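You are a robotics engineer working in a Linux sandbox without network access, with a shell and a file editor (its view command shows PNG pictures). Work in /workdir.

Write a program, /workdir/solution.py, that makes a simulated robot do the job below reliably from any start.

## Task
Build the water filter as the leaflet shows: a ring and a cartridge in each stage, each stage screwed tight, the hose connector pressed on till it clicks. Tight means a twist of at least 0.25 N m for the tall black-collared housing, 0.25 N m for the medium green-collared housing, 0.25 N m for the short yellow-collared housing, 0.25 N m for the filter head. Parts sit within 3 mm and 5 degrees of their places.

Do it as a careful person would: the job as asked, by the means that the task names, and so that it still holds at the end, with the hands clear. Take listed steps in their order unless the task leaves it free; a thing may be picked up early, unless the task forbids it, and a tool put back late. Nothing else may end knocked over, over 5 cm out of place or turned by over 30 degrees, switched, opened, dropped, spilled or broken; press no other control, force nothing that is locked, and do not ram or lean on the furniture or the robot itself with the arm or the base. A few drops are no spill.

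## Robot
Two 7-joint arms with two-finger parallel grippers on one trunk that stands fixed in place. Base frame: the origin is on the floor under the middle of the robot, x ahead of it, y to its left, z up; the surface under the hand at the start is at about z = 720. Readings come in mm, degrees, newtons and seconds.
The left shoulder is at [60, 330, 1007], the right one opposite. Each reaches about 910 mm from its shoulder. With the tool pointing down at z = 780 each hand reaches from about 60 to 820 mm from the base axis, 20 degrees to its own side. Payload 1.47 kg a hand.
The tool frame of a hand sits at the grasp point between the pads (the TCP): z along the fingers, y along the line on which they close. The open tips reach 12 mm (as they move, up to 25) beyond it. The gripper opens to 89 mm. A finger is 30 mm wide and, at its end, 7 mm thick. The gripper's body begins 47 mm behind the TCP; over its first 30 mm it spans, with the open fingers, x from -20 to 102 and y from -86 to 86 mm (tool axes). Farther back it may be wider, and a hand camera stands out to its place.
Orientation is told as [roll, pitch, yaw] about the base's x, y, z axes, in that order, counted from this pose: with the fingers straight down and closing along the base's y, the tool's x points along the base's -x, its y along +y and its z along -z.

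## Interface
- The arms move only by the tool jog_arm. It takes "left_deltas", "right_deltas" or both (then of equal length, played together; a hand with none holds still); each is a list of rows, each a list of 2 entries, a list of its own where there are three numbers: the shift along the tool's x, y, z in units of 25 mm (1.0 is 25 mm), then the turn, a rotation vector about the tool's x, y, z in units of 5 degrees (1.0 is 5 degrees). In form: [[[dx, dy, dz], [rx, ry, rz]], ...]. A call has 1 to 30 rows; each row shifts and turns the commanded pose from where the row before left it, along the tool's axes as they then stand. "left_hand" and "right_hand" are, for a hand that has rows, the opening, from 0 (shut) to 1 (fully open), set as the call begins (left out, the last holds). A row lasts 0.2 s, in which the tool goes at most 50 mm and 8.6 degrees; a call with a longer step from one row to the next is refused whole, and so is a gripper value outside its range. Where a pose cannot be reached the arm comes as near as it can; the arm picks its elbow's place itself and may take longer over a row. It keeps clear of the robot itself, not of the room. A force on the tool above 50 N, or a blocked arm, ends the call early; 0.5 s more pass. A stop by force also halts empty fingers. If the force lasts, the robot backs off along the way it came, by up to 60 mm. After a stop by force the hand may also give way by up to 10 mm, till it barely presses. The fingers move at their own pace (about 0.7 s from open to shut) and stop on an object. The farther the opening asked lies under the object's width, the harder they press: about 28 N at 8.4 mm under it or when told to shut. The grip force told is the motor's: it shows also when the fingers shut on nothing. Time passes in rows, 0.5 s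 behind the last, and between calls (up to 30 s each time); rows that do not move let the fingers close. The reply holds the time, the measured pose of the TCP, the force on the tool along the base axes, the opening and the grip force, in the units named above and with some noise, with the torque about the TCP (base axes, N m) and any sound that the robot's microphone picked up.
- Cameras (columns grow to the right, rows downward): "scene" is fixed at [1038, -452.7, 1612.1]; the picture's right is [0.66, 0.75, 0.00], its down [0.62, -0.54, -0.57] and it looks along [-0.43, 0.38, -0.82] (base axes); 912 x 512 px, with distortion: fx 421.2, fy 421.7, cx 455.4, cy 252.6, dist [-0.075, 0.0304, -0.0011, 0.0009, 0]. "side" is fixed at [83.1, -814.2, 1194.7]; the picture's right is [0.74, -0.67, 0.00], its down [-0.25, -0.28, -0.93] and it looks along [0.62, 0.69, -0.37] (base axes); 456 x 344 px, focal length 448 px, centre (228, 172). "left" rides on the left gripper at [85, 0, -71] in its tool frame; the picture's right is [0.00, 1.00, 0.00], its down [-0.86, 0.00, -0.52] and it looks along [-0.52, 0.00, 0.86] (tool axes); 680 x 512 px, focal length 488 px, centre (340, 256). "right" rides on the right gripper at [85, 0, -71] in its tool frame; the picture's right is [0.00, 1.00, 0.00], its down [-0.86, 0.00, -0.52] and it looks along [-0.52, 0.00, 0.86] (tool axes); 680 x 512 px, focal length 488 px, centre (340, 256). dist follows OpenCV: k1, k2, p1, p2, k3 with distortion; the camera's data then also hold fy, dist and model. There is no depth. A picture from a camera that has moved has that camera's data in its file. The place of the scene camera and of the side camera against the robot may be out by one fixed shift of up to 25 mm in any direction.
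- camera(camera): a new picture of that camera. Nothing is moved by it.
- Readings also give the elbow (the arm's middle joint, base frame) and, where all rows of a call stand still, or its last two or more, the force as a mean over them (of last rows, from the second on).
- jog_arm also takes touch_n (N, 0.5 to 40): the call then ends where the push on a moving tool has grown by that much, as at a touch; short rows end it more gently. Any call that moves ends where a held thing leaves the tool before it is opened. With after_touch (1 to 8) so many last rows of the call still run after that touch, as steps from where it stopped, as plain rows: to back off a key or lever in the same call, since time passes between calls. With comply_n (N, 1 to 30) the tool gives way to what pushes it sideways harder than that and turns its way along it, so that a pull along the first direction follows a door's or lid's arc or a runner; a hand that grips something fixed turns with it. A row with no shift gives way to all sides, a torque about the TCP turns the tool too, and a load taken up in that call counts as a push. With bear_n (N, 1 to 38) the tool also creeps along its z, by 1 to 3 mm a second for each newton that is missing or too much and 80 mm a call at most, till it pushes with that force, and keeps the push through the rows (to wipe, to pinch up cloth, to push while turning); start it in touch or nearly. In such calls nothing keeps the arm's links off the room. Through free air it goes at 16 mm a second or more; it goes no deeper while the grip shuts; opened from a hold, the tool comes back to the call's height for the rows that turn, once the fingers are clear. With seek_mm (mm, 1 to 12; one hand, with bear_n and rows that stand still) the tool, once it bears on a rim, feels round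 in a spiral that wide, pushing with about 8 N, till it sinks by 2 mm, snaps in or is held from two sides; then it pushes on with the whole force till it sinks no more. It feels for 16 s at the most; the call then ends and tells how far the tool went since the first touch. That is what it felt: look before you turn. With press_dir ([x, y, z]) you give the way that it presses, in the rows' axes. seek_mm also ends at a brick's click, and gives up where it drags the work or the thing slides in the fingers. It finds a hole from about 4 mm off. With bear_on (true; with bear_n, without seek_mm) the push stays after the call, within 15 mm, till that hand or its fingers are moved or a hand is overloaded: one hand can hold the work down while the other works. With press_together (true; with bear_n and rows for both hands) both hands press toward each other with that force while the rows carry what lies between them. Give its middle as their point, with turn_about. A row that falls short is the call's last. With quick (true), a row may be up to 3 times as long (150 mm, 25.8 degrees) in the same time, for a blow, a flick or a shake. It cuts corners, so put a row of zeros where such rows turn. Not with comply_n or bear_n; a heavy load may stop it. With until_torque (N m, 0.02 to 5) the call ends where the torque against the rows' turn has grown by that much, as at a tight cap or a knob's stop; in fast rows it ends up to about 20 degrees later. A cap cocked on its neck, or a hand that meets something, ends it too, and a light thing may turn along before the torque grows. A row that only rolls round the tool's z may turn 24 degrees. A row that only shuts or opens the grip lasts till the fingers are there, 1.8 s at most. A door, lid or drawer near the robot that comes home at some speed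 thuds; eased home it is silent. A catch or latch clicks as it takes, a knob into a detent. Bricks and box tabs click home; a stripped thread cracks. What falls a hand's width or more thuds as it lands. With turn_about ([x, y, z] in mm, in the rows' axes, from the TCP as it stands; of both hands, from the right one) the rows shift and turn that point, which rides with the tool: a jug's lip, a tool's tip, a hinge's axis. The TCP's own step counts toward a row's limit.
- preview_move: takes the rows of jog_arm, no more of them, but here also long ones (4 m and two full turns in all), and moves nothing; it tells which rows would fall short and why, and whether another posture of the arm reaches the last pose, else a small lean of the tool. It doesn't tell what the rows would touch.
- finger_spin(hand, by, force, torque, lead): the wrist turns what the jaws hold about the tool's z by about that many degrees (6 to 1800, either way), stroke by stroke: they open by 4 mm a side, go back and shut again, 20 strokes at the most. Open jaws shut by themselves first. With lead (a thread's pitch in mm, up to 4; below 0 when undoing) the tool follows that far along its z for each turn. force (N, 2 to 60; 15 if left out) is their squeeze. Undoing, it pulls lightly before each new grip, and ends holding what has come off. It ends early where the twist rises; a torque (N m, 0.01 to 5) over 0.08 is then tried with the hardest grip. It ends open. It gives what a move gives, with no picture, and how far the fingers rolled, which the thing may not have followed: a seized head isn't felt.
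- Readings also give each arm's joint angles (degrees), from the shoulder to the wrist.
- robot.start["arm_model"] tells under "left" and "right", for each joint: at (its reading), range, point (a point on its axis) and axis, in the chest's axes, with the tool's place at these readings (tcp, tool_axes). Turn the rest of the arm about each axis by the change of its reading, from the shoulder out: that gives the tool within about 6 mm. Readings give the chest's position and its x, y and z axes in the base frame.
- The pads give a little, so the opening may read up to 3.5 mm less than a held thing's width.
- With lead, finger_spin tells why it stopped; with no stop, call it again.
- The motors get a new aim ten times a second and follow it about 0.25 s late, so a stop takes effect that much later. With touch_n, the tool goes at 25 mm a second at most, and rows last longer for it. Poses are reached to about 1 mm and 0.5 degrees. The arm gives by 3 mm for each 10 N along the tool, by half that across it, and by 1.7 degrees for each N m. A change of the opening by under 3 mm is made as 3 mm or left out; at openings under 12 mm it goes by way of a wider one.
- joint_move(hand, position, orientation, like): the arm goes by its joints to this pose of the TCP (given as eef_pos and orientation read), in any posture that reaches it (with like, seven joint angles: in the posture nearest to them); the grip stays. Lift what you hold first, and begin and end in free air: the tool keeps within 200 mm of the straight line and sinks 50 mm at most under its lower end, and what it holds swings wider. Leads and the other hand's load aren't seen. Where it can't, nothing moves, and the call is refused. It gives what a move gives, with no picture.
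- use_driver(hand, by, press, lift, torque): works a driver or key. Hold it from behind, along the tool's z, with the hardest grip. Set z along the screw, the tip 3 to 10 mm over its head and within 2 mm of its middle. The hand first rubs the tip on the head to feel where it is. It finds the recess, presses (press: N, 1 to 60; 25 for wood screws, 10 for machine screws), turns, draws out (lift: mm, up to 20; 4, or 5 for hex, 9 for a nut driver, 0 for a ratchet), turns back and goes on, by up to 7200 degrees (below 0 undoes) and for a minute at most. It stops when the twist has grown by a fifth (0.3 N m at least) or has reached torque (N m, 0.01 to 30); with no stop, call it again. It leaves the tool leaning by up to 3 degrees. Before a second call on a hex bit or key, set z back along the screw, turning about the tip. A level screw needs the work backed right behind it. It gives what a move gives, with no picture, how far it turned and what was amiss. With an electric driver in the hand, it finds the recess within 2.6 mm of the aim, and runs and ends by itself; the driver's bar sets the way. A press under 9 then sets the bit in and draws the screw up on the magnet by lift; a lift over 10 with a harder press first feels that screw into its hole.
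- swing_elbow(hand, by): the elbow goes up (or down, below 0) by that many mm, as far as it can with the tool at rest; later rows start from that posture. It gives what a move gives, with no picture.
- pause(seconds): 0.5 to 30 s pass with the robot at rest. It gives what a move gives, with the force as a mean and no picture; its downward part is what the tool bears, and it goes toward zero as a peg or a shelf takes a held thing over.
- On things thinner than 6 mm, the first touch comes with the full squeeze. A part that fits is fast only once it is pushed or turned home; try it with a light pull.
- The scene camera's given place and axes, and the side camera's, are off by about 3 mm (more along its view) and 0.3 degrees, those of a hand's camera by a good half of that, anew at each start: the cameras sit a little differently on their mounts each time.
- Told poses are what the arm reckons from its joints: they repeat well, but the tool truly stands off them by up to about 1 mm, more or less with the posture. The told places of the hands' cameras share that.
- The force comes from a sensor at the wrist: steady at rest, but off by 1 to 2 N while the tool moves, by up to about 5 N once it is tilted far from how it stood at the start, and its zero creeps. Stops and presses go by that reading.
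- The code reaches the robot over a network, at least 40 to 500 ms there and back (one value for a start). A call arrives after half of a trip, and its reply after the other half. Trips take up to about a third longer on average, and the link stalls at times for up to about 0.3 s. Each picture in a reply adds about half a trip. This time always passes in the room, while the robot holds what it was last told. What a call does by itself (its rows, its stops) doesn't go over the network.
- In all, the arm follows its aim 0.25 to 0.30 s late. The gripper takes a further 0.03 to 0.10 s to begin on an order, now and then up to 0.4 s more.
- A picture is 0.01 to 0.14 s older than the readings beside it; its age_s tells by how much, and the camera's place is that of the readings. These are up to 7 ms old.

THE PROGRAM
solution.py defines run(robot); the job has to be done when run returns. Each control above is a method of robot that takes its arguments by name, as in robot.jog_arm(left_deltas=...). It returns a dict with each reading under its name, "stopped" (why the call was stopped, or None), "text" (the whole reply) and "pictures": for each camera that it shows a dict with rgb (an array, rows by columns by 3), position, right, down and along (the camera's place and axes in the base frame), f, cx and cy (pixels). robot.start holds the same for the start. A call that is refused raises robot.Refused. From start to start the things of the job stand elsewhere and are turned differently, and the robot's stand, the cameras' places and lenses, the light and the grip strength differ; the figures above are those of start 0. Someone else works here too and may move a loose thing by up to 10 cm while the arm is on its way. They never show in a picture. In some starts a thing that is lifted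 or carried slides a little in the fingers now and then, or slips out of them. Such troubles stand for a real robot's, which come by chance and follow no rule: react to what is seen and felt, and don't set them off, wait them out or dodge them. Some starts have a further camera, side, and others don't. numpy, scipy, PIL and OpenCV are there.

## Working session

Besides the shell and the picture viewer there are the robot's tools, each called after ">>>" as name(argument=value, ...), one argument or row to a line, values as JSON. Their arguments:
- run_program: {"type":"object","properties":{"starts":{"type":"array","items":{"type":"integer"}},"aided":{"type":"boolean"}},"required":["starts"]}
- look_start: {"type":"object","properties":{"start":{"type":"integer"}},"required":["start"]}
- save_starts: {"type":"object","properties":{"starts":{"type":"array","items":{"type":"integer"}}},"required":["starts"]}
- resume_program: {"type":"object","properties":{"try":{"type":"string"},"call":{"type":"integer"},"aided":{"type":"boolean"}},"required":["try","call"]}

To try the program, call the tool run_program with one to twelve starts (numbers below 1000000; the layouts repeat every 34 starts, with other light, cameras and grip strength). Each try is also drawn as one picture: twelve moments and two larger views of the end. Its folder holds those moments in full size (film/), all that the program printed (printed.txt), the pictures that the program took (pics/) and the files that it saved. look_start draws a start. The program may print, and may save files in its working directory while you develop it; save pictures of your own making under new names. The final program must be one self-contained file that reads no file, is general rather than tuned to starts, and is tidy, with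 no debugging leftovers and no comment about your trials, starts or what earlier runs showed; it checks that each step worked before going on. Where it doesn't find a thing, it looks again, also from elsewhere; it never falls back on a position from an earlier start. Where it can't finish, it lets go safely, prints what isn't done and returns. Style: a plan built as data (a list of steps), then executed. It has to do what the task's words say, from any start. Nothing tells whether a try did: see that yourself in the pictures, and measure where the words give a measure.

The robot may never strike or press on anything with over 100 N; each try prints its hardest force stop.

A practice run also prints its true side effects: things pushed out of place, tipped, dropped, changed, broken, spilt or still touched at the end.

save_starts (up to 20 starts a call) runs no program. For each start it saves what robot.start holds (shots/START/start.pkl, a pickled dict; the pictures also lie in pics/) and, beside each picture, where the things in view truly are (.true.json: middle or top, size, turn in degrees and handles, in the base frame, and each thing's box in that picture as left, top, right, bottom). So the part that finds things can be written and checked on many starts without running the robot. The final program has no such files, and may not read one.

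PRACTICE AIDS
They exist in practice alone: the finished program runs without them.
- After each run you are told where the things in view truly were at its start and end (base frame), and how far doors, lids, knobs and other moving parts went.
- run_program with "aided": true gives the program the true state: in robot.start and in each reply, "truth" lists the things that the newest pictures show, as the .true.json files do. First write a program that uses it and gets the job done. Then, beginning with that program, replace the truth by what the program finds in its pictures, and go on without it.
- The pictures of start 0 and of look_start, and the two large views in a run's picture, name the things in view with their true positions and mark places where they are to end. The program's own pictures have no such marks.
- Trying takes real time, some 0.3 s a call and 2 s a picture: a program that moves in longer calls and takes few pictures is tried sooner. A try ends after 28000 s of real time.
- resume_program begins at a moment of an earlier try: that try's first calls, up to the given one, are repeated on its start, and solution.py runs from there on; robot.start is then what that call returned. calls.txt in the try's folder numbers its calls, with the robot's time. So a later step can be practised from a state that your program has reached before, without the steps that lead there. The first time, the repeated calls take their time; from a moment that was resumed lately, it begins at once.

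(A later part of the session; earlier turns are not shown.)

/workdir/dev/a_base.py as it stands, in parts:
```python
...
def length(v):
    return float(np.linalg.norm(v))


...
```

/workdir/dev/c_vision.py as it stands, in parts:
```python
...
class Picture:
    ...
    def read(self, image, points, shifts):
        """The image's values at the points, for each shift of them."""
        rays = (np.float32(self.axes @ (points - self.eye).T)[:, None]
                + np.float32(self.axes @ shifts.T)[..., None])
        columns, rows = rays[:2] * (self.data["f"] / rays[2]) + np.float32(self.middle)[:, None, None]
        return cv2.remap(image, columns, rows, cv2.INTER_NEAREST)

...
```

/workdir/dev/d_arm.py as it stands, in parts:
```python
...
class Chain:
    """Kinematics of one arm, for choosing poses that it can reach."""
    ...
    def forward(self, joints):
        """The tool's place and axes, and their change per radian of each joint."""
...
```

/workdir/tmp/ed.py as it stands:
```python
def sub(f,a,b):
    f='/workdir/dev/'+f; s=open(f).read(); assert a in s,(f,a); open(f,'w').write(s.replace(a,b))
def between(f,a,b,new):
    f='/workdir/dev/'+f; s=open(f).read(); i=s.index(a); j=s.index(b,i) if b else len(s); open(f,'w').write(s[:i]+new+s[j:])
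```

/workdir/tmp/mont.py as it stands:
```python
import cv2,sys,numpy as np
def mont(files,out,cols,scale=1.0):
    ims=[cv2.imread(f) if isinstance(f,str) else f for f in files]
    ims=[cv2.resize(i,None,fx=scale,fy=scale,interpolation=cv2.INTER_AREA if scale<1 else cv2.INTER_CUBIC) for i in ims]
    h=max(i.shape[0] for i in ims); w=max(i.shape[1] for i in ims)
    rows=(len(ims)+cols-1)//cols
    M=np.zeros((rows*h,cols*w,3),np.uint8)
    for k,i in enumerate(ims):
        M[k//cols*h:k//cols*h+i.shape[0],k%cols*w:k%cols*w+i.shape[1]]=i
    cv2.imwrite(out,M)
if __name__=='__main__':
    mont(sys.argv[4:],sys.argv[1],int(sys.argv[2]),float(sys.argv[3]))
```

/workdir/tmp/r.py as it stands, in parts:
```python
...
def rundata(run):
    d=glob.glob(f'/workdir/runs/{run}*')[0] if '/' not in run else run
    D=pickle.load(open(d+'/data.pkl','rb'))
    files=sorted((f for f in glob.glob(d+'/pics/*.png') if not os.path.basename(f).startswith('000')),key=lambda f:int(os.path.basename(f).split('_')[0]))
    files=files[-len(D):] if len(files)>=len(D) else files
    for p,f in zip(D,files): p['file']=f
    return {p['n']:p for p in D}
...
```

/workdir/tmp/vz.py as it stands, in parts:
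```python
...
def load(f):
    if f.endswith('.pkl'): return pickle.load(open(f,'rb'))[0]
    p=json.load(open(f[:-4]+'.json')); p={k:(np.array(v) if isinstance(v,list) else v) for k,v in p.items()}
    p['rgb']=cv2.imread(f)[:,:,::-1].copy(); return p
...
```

```bash
cd /workdir; grep -nE -B6 -A3 "fell short" runs/019_start7/printed.txt | cut -c1-260 | head -80; cat tmp/r.py; cat tmp/mock.py | head -120
```

```text
312- 904 1880 STEP put head
313- 908 1886   seen head [ 346 -257  750] t31 s0.41 err[-7.1 -3.2  9.5] T132 0.34 0.38 moved 2.1
314- 912 1894   search head [ 348 -257  749] t34 s0.54 err[-5.2 -3.2  8.8] T132
315- 913 1897    ! jog_arm {'right hand out of reach, approached as far as the arm can': 'row 5 (row 5: joint 4 at its end (1 is at the shoulder); short by 17.0 mm and 4.0 degrees)'}
316- 914 1898    ! jog_arm {'right hand out of reach, approached as far as the arm can': 'row 1 (row 1: joint 2, 4 at its end (1 is at the shoulder); short by 21.0 mm and 5.0 degrees)'}
317- 915 1899    ! jog_arm {'right hand out of reach, approached as far as the arm can': 'row 1 (row 1: joint 2, 4 at its end (1 is at the shoulder); short by 22.0 mm and 5.0 degrees)'}
318:put head: the right arm fell short of [ 271. -296.  836.]
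319- 917 1903 STEP put head
320- 918 1904    ! jog_arm {'right hand out of reach, approached as far as the arm can': 'row 2 (row 2: joint 2, 4 at its end (1 is at the shoulder); short by 4.0 mm and 1.0 degrees)'}
321- 919 1906    ! jog_arm {'right hand out of reach, approached as far as the arm can': 'row 1 (row 1: joint 2, 4 at its end (1 is at the shoulder); short by 31.0 mm and 4.0 degrees)'}
322- 920 1907    ! jog_arm {'right hand out of reach, approached as far as the arm can': 'row 1 (row 1: joint 2, 4 at its end (1 is at the shoulder); short by 31.0 mm and 4.0 degrees)'}
323:put head: the right arm fell short of [ 271. -296.  836.]
324- 922 1910 STEP put head
325- 923 1912    ! jog_arm {'right hand out of reach, approached as far as the arm can': 'row 3 (row 3: joint 2, 4 at its end (1 is at the shoulder); short by 20.0 mm and 1.0 degrees)'}
326- 924 1913    ! jog_arm {'right hand out of reach, approached as far as the arm can': 'row 1 (row 1: joint 2, 4 at its end (1 is at the shoulder); short by 24.0 mm and 2.0 degrees)'}
327- 925 1914    ! jog_arm {'right hand out of reach, approached as far as the arm can': 'row 1 (row 1: joint 2, 4 at its end (1 is at the shoulder); short by 24.0 mm and 2.0 degrees)'}
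328:put head: the right arm fell short of [ 271. -296.  836.]
329- 928 1921   park [103.4 -58.2 -44.8  -7.4 -57.3  48.2  63.5]
330-Not done: put head, screw head, press connector
331-                                                                                                                                                                                                                                                                
"""helpers for runs: P(run,n) -> Picture, parts"""
import sys,glob,pickle,os,cv2,numpy as np
sys.path.insert(0,'/workdir/tmp')
from mont import mont
_src=''.join(open(f).read() for f in sorted(glob.glob('/workdir/dev/[a-g]_*.py')))
exec(compile(''.join(l for l in _src.splitlines(True) if not l.rstrip().endswith('# DBG')),'SRC','exec'),globals())
np.set_printoptions(precision=2,suppress=True,linewidth=200)
SH={s.name:s for s in KIT}
def unpack(q): return q and Part(SH[q[0]],q[1],q[2])
def rundata(run):
    d=glob.glob(f'/workdir/runs/{run}*')[0] if '/' not in run else run
    D=pickle.load(open(d+'/data.pkl','rb'))
    files=sorted((f for f in glob.glob(d+'/pics/*.png') if not os.path.basename(f).startswith('000')),key=lambda f:int(os.path.basename(f).split('_')[0]))
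    files=files[-len(D):] if len(files)>=len(D) else files
    for p,f in zip(D,files): p['file']=f
    return {p['n']:p for p in D}
def P(p):
    p['rgb']=cv2.imread(p['file'])[:,:,::-1].copy()
    q=Picture(p,p['pos'],p['rot'],p['opening'],p['error'])
    q.held=p['held'] and unpack(p['held']).moved(p['pos'],p['rot']); q.loose=[unpack(x) for x in p['loose']]; q.stack=[unpack(x) for x in p['stack']]; q.truth=p['truth']
    return q
def draw(q,parts=(),s=1.0,box=None):
    im=np.ascontiguousarray(q.data['rgb'][:,:,::-1]); x0=y0=0
    if box is not None:
        c,h=box; u,v=q.project(c).astype(int); x0,y0=int(np.clip(u-h,0,680-2*h)),int(np.clip(v-h,0,512-2*h)); im=im[y0:y0+2*h,x0:x0+2*h]
    im=cv2.resize(im,None,fx=s,fy=s,interpolation=cv2.INTER_CUBIC if s>1 else cv2.INTER_AREA)
    for part,col in zip(parts,[(255,0,255),(0,255,255),(255,255,0)]*9):
        for a,b in q.project(q.outline(part,[o for o in parts if o is not part])[0]): cv2.circle(im,(int((a+.5-x0)*s),int((b+.5-y0)*s)),0 if s<1.5 else 1,col,-1)
    return im
"""kinematic stand-in: checks logic, row limits, reach, clearance. usage: mock.py S..."""
import sys,glob,json,pickle,time,io,contextlib,traceback,numpy as np
src=''.join(open(f).read() for f in sorted(glob.glob('/workdir/dev/[a-g]_*.py')))+open('/workdir/dev/z_dbg.py').read()
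exec(compile(src,'SRC','exec'),globals())
def tpart(t):
    sh=NAMES[t['name']]; a=turn(UP,t['yaw'])@turn([1,0,0],t['tilt'])@UP; c=np.array(t['centre'],float)
    if t['tilt']==0: c[2]=t['foot_top_z'][0]+sh.height/2
    return Part(sh,c-a*sh.height/2,a,0.8)
class Mock:
    class Refused(Exception): pass
    def __init__(m,s):
        m.start=S=pickle.load(open(f'/workdir/shots/{s}/start.pkl','rb')); T={}
        for f in glob.glob(f'/workdir/shots/{s}/pics/*.true.json'):
            j=json.load(open(f)); j=j if isinstance(j,list) else j['things']
            for t in j:
                if t['name'] in NAMES: T[t['name'],tuple(t['centre'])]=t
        m.parts=[tpart(t) for t in T.values()]; m.r={k:v for k,v in S.items() if k!='pictures'}; m.r.update(stopped=None,text='')
        m.ch={h:Chain(S,h) for h in('left','right')}; m.pose={}; m.turned=0; m.calls=0; m.notes=[]; m.z0=None
    def put(m,h,pos,rot,j):
        m.pose[h]=pos,rot; m.r[h+'_eef_pos']=pos.copy(); m.r[h+'_orientation']=Rotation.from_matrix(rot@FINGERS_DOWN).as_euler('xyz',degrees=True); m.r[h+'_joint angles']=j
    def joint_move(m,hand,position,orientation,like):
        m.put(hand,np.array(position),Rotation.from_euler('xyz',orientation,degrees=True).as_matrix()@FINGERS_DOWN,np.array(like)); m.r['time_s']+=4; return dict(m.r)
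    def camera(m,camera):
        m.r['time_s']+=.5; return {'pictures':{camera:dict(m.start['pictures'][camera])}}
    def jog_arm(m,**k):
        h='left' if 'left_deltas' in k else 'right'; rows=np.array(k[h+'_deltas'],float); assert 1<=len(rows)<=30,len(rows)
        b=DBG['b']; m.r['stopped']=None; fr=sys._getframe(); names=[]
        while fr: names.append(fr.f_code.co_name); fr=fr.f_back
        scr='screw' in names
        if h+'_hand' in k:
            w=k[h+'_hand']*89
            if 'take' in names and 'approach' not in names and w<m.r[h+'_width']: w+=10
            if scr and w==0: w=b.room.stack[-1].shape.hold[1]; m.z0=m.pose[h][0][2]
            else: m.z0=None
            m.r[h+'_width']=w
        pos,rot=m.pose[h]; j=m.r[h+'_joint angles']
        if not scr: m.turned=0
        for sh,tw in rows:
            assert length(sh)<=2.0001,sh; pure=length(tw[:2])<1e-6
            assert length(tw)*5<=(24 if pure else 8.6),tw
            pos,rot=pos+25*rot@sh,rot@turn(tw,5*length(tw)); m.r['time_s']+=.2
            if length(sh)+length(tw)>0:
                j2=m.ch[h].follow(j,pos,rot)
                if j2 is None or abs(j2[6])>178: m.notes.append('reach %s %s z%s j%s %s %s'%(h,pos.round(),rot[:,2].round(1),j.round(),j2 is not None,[n for n in names[4:7]]))
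                if j2 is not None: j=j2
                if b.room and not scr and ('travel' in names or 'hover' in names and 'travel' not in names):
                    cl=np.vstack(hand_points(round(m.r[h+'_width'])))[::3]@rot.T+pos
                    if b.room.gap(cl)<1 or cl[:,2].min()<722: m.notes.append('near %.0f %s %s'%(b.room.gap(cl),pos.round(),names[3:8]))
            if scr and m.z0:
                m.turned+=tw[2]*5
                if 'until_torque' in k and m.turned>1080: m.r['stopped']='torque'; m.turned=1080; break
        m.r[h+'_ft_torque']=[0,0,max(m.turned-1080,0)*.1 if m.z0 else 0]
        f=0
        if scr and m.z0 and 'tighten' in names: f=(m.z0-pos[2])/.42
        if 'press' in names and 'fetch' not in names and b.held: f=max(b.seat(CONNECTOR).base[2]+3-b.held.moved(pos,rot).base[2],0)/.42
        m.r['heard']='snap' if f>25 else None
        m.r[h+'_contact_force']=[0,0,f]
        m.put(h,pos,rot,j); m.r['time_s']+=.7; m.calls+=1
        return dict(m.r)
def align(part,*a,**k): return replace(part,score=0.8)
def fit(part,*a,**k): return replace(part,score=0.8)
def identify(shapes,*a): return [p for p in M.parts if p.shape in shapes]
def mount_error(*a): return np.zeros(6)
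def end_log(): pass
for s in [int(a) for a in sys.argv[1:] if a!='v']:
    M=Mock(s); out=io.StringIO(); t0=time.time()
    with contextlib.redirect_stdout(out):
        try: run(M)
        except Exception: print(traceback.format_exc()[-900:])
    L=out.getvalue().splitlines()
    print(s,'t %.0f calls %d cpu %.0f'%(M.r['time_s'],M.calls,time.time()-t0),'side:',[l.split()[4:10:5] for l in L if 'grasp' in l and ' side ' in l].__len__(),'|',*[l[:150] for l in L if not l[:4].strip().isdigit()][:14],sep=' ')
    for n in M.notes[:3]: print('    ',len(M.notes),n)
    if 'v' in sys.argv: print('\n'.join(l[:170] for l in L if 'grasp' in l and ' side ' in l or 'set down' in l))
```

```bash
cd /workdir; cat tmp/fs.py; cat tmp/id.py; cat tmp/sv.py; for s in 3 6 7 11 16 21 22; do echo == $s; grep -E "^[a-zA-Z]|DROP|search|survey" runs/019_start$s/printed.txt | cut -c1-200 | tail -14; done
```

```text
exec(open('tmp/r.py').read())
import re,time
NM={'filter foot':FOOT,'tall black-collared housing':TALL,'medium green-collared housing':MEDIUM,'short yellow-collared housing':SHORT,'filter head':HEAD,'sealing ring':RING,'carbon cartridge':CARBON,'zeolite cartridge':ZEOLITE,'felt cartridge':FELT,'mesh cartridge':MESH,'hose connector':CONNECTOR}
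def events(r):
    D=rundata('runs/'+r); shape=None; seen=0
    for l in open(f'runs/{r}/printed.txt'):
        w=l.split()
        if 'STEP' in l: shape=SH[' '.join(w[4:])]; 
        if 'DROP' in l: seen=0
        if len(w)>2 and w[2]=='search' and (len(w)<4 or w[3]!='filter'):
            seen+=1
            if seen<=2: yield int(w[0]),shape,[P(D[m]) for m in sorted(D) if m<=int(w[0])][-2:] if 0 else [P(D[m]) for m in [m for m in sorted(D) if m<=int(w[0])][-2:]]
if __name__=='__main__':
  for r in sys.argv[1:]:
    for n,shape,Q in events(r):
        if shape not in CARTRIDGES+HOUSINGS+(HEAD,CONNECTOR): continue
        T=[t for q in Q for t in q.truth if NM.get(t['name']) is shape]; taken=[p for p in Q[1].loose+Q[1].stack if p.shape is not shape]
        G=[fit(g,Q,FREE,6.0) for ly in (False,True) for g in sweep(stances(shape,ly),Q,WHOLE_TABLE,8)]
        G=[g for g in G if all(o.gap(g.centre[None])>0 for o in taken) and -14<g.lowest-TABLE<28]
        G.sort(key=lambda p:-p.score); good=[g for g in G if T and length(g.centre-T[0]['centre'])<9]; bad=[g for g in G if not T or length(g.centre-T[0]['centre'])>24]
        def d(g):
            c=colour_match(g,Q)[0]; per=[align(g,[q],LEVEL,0.8).score for q in Q]
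            return 'e%.2f(%.2f %.2f) c%.2f t%3.0f z%3.0f'%(g.score/c,*per,c,g.tilt,g.lowest-TABLE)
        print(r[9:],n,shape.name[:4],'T:',d(good[0]) if good else ('missed' if T else 'unseen').ljust(33),'| F:',*[d(g) for g in bad[:2]],flush=True)
exec(open('tmp/r.py').read())
import time
NM={'filter foot':FOOT,'tall black-collared housing':TALL,'medium green-collared housing':MEDIUM,'short yellow-collared housing':SHORT,'filter head':HEAD,'sealing ring':RING,'carbon cartridge':CARBON,'zeolite cartridge':ZEOLITE,'felt cartridge':FELT,'mesh cartridge':MESH,'hose connector':CONNECTOR}
for r in sys.argv[1:]:
    D=rundata('runs/'+r); Q=[P(D[n]) for n in sorted(D)[:6]]
    T=[t for q in Q for t in q.truth if t['name'] in NM]
    t0=time.process_time(); parts=identify(list(KIT),Q,PARTS_AREA); t1=time.process_time()-t0
    out=[]
    for p in parts:
        e=min(length(p.centre-t['centre']) for t in T if NM[t['name']] is p.shape)
        out.append('%s%02d%s'%(p.shape.name[:2],p.score*100,'!%d'%e if e>9 else ''))
    print(r,len(parts),'%.0fs'%t1,*out,flush=True)
exec(open('tmp/r.py').read())
import itertools
NM={'tall black-collared housing':TALL,'medium green-collared housing':MEDIUM,'short yellow-collared housing':SHORT,'carbon cartridge':CARBON,'zeolite cartridge':ZEOLITE,'felt cartridge':FELT,'mesh cartridge':MESH}
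def tpart(t,sh):
    a=turn(UP,t['yaw'])@turn([1,0,0],t['tilt'])@UP; c=np.array(t['centre'],float); own=NM[t['name']]
    return Part(sh,c+a*(own.height/2-sh.height),a)
for r in sys.argv[1:]:
    D=rundata('runs/'+r); Q=[P(D[n]) for n in sorted(D)[:6]]
    T={t['name']:t for q in Q for t in q.truth if t['name'] in NM}
    out=[]
    for name,own in NM.items():
        fam=CARTRIDGES if own in CARTRIDGES else (TALL,MEDIUM,SHORT)
        f=[fit(tpart(T[name],sh),Q,FREE,6.0) for sh in fam]
        out.append(own.name[:4]+('L' if T[name]['tilt']>45 else ' ')+'/'.join(('%02d'+('*' if p.shape is own else ''))%(p.score*100) for p in f))
    print(r,' '.join(out))
== 3
 459  808   DROP medium housing [405.  42. 919.] tower [399.  71. 874.]
put medium housing: test drop
 467  819   search medi [ 456 -101  749] t91 s0.70 err[ 0.3 -0.3  1.3] T90
 650 1131   DROP felt cartridge [467.  45. 924.] tower [400.  71. 892.]
put felt cartridge: test drop
 658 1142   search felt [517 -86 739] t58 s0.26 err[-254.9 -217.7    3. ] T90
 686 1201 survey 6 of 6 conn [ 777 -254  734] t91 s0.48 err[-0.4 -1.   0.1] T90 felt [ 509 -175  755] t64 s0.33 err[-262.8 -306.8   19.3] T90
 697 1256   search felt [515 -91 745] t61 s0.24 err[-256.6 -222.7    8.5] T90
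 723 1301 survey 6 of 6 conn [ 778 -254  732] t89 s0.41 err[ 0.8 -1.1 -2. ] T90 felt [ 713 -126  733] t1 s0.45 err[ -59.4 -257.9   -2.7] T90 mesh [855 269 744] t121 s0.38 err[142.  393.2   4.6] T0
put felt cartridge: the felt cartridge is not to be seen in the fingers
put felt cartridge: the felt cartridge is not to be seen in the fingers
put felt cartridge: the felt cartridge does not sit in its place
put felt cartridge: the felt cartridge does not sit in its place
Not done: put felt cartridge, put short housing, screw short housing, lay ring, put mesh cartridge, put head, screw head, press connector
== 6
put zeolite cartridge: the right arm was stopped: stopped in row 9 (right hand): the held thing left the tool; the commanded pose is now the measured one
 428  839   search
 454  888 survey 9 of 9 zeol [494 -17 737] t89 s0.49 err[ 0.3 -0.3  0.7] T90
put zeolite cartridge: the left arm fell short of [ 364. -190.  777.]
while recovering: the left arm fell short of [ 364. -190.  777.]
 527 1070 survey 9 of 9 zeol [ 402 -227  737] t94 s0.35 err[ 0.8 -0.7  1.1] T90
 711 1435   DROP ring [ 510. -112.  911.] tower [399. -22. 892.]
lay ring: test drop
 719 1447   search ring [ 519 -134  728] t11 s1.13 err[-0.  -0.3  1.1] T11
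lay ring: the fingers met something on their way to the ring
lay ring: the fingers did not close on the ring
lay ring: the fingers did not close on the ring
lay ring: the fingers did not close on the ring
Not done: lay ring, put felt cartridge, put short housing, screw short housing, lay ring, put mesh cartridge, put head, screw head, press connector
== 7
 834 1733   DROP head [467.  50. 985.] tower [456.  70. 946.]
put head: test drop
 842 1747   search
 870 1810 survey 2 of 2 head [ 346 -258  758] t2 s0.50 err[-6.5 -4.3 17.5] T132 conn [ 760 -202  744] t91 s0.68 err[-0.2  1.8  0.7] T90
 878 1833   search head [ 342 -256  758] t26 s0.49 err[-10.5  -2.4  18. ] T132
 886 1848   search head [ 342 -256  758] t27 s0.50 err[-10.9  -2.2  18.4] T132
 894 1861   search head [ 343 -256  757] t27 s0.52 err[-10.2  -2.   17.4] T132
 902 1875   search head [ 347 -256  749] t26 s0.54 err[-5.6 -2.2  8.6] T132
put head: the fingers can't be brought to the head
 912 1894   search head [ 348 -257  749] t34 s0.54 err[-5.2 -3.2  8.8] T132
put head: the right arm fell short of [ 271. -296.  836.]
put head: the right arm fell short of [ 271. -296.  836.]
put head: the right arm fell short of [ 271. -296.  836.]
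Not done: put head, screw head, press connector
== 11
put zeolite cartridge: test drop
 380  684   search zeol [558 -24 737] t82 s0.24 err[-7.2 -1.1  0.5] T90
 407  730 survey 9 of 9 conn [ 779 -289  744] t92 s0.58 err[1.  0.1 0.6] T90 zeol [565 -23 736] t91 s0.37 err[ 0.5 -0.2 -0. ] T90
 623 1129   DROP felt cartridge [ 575. -100.  924.] tower [457.  18. 892.]
put felt cartridge: test drop
 631 1139   search felt [525  19 750] t90 s0.56 err[ 0.1  0.4 -0.1] T90
 794 1420   DROP ring [ 593. -145.  952.] tower [457.  18. 934.]
lay ring: test drop
 802 1430   search ring [ 582 -108  728] t15 s0.99 err[-0.1 -0.2  0.1] T14
lay ring: the fingers did not close on the ring
lay ring: the fingers did not close on the ring
lay ring: the fingers met something on their way to the ring
lay ring: the fingers did not close on the ring
Not done: lay ring, put mesh cartridge, put head, screw head, press connector
== 16
 680 1229   search ring [385 -28 755] t49 s1.06 err[ 0.8  0.4 -0. ] T48
 684 1235   search ring [384 -28 756] t51 s1.03 err[0.5 0.  0.6] T48
lay ring: the fingers can't be brought to the ring
 690 1243   search ring [385 -28 755] t49 s1.05 err[0.7 0.4 0.3] T48
 694 1248   search ring [385 -27 756] t48 s1.06 err[0.6 0.5 0.7] T48
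 698 1254   search ring [384 -28 756] t50 s1.05 err[ 0.2 -0.   1.2] T48
 702 1259   search ring [384 -28 756] t51 s1.02 err[ 0.3 -0.1  0.7] T48
lay ring: the fingers can't be brought to the ring
 708 1268   search ring [385 -28 755] t49 s1.07 err[0.9 0.4 0.1] T48
 712 1273   search ring [384 -28 756] t50 s1.05 err[0.4 0.3 0.5] T48
 716 1278   search ring [385 -28 754] t49 s1.04 err[ 1.1  0.4 -0.6] T48
 720 1284   search ring [384 -28 756] t49 s1.05 err[0.4 0.3 1. ] T48
lay ring: the fingers can't be brought to the ring
Not done: lay ring, put mesh cartridge, put head, screw head, press connector
== 21
 599 1339   search felt [ 575 -326  749] t67 s0.44 err[-240.1 -192.1   13.2] T90
 607 1358   search felt [ 576 -325  749] t65 s0.44 err[-239.3 -191.    13.2] T90
put felt cartridge: the fingers can't be brought to the felt cartridge
 617 1382   search felt [ 575 -326  750] t65 s0.45 err[-240.  -191.8   14.4] T90
 625 1402   search felt [ 575 -328  750] t65 s0.42 err[-239.9 -193.8   14. ] T90
 633 1421   search felt [ 575 -327  751] t66 s0.45 err[-240.5 -192.7   14.9] T90
 641 1441   search felt [ 574 -263  752] t67 s0.42 err[-240.8 -129.    15.5] T90
put felt cartridge: the fingers can't be brought to the felt cartridge
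 651 1465   search felt [ 576 -325  747] t65 s0.44 err[-238.6 -190.7   11. ] T90
 659 1485   search felt [ 574 -325  752] t68 s0.45 err[-241.1 -190.7   16.2] T90
 667 1505   search felt [ 576 -328  748] t64 s0.43 err[-238.8 -193.6   12.1] T90
 675 1525   search felt [ 575 -327  750] t68 s0.45 err[-240.  -192.9   14.2] T90
put felt cartridge: the fingers can't be brought to the felt cartridge
Not done: put felt cartridge, put short housing, screw short housing, lay ring, put mesh cartridge, put head, screw head, press connector
== 22
put short housing: test drop
 543  959   search
 571 1016 survey 4 of 5 shor [268 111 745] t180 s0.44 conn [ 731 -356  743] t89 s0.56
 732 1322 survey 3 of 4 conn [ 731 -356  742] t89 s0.53 err[ 0.3 -0.9 -0.7] T90
lay ring: the ring is not to be seen
 760 1380 survey 3 of 4 conn [ 731 -356  742] t89 s0.61 err[ 0.5 -1.  -0.8] T90
lay ring: the ring is not to be seen
 789 1438 survey 3 of 4 conn [ 731 -356  743] t89 s0.50 err[-0.3 -0.7  0.1] T90
lay ring: the ring is not to be seen
 817 1496 survey 3 of 4 conn [ 731 -356  742] t88 s0.54 err[ 0.4 -0.8 -0.6] T90
lay ring: the ring is not to be seen
 846 1554 survey 3 of 4 conn [ 731 -356  742] t89 s0.52 err[ 0.1 -1.1 -0.6] T90
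lay ring: the ring is not to be seen
Not done: lay ring, put mesh cartridge, put head, screw head, press connector
```

```bash
cd /workdir; export OMP_NUM_THREADS=1 OPENBLAS_NUM_THREADS=1; cat > tmp/k1.py <<'E'
exec(open('tmp/r.py').read())
S=pickle.load(open('shots/0/start.pkl','rb'))
c=Chain(S,'right'); print(c.low,c.high,c.shoulder)
for e in (30,100,130,140,145,150,155,160,165,170):
    t,r,_=c.forward(np.array([0,20,0,e,0,60,0.])); print(e,length(t-247*r[:,2]-c.shoulder))
D=rundata('runs/019_start7'); p=D[max(k for k in D if k<913)]
print([ (n,D[n]['pos'].round()) for n in sorted(D)[-4:]])
E
python3 tmp/k1.py; cat tmp/e.py | head -5
```

```text
[-175. -116. -175.   -3. -175.  -95. -175.] [175. 118. 175. 181. 175. 178. 175.] [  59.83 -330.01 1007.  ]
30 721.5789195186609
100 581.5804595360752
130 455.5109397572974
140 407.25834151996304
145 382.28220550584814
150 356.86497112762135
155 331.12098491673964
160 305.18842862435497
165 279.23968579053496
170 253.4975310577452
[(906, array([ 317., -298.,  860.])), (908, array([ 311., -249.,  824.])), (910, array([ 297., -321.,  960.])), (912, array([ 272., -224.,  960.]))]
exec(open('/workdir/tmp/ed.py').read())
sub('e_room.py','''def box_points(low, high, spacing):''','''def clearance(points, parts):
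    """How far the points stay from the parts, up to 50."""
    low, high = points.min(0) - 130, points.max(0) + 130
    return min([part.gap(points) for part in parts
```

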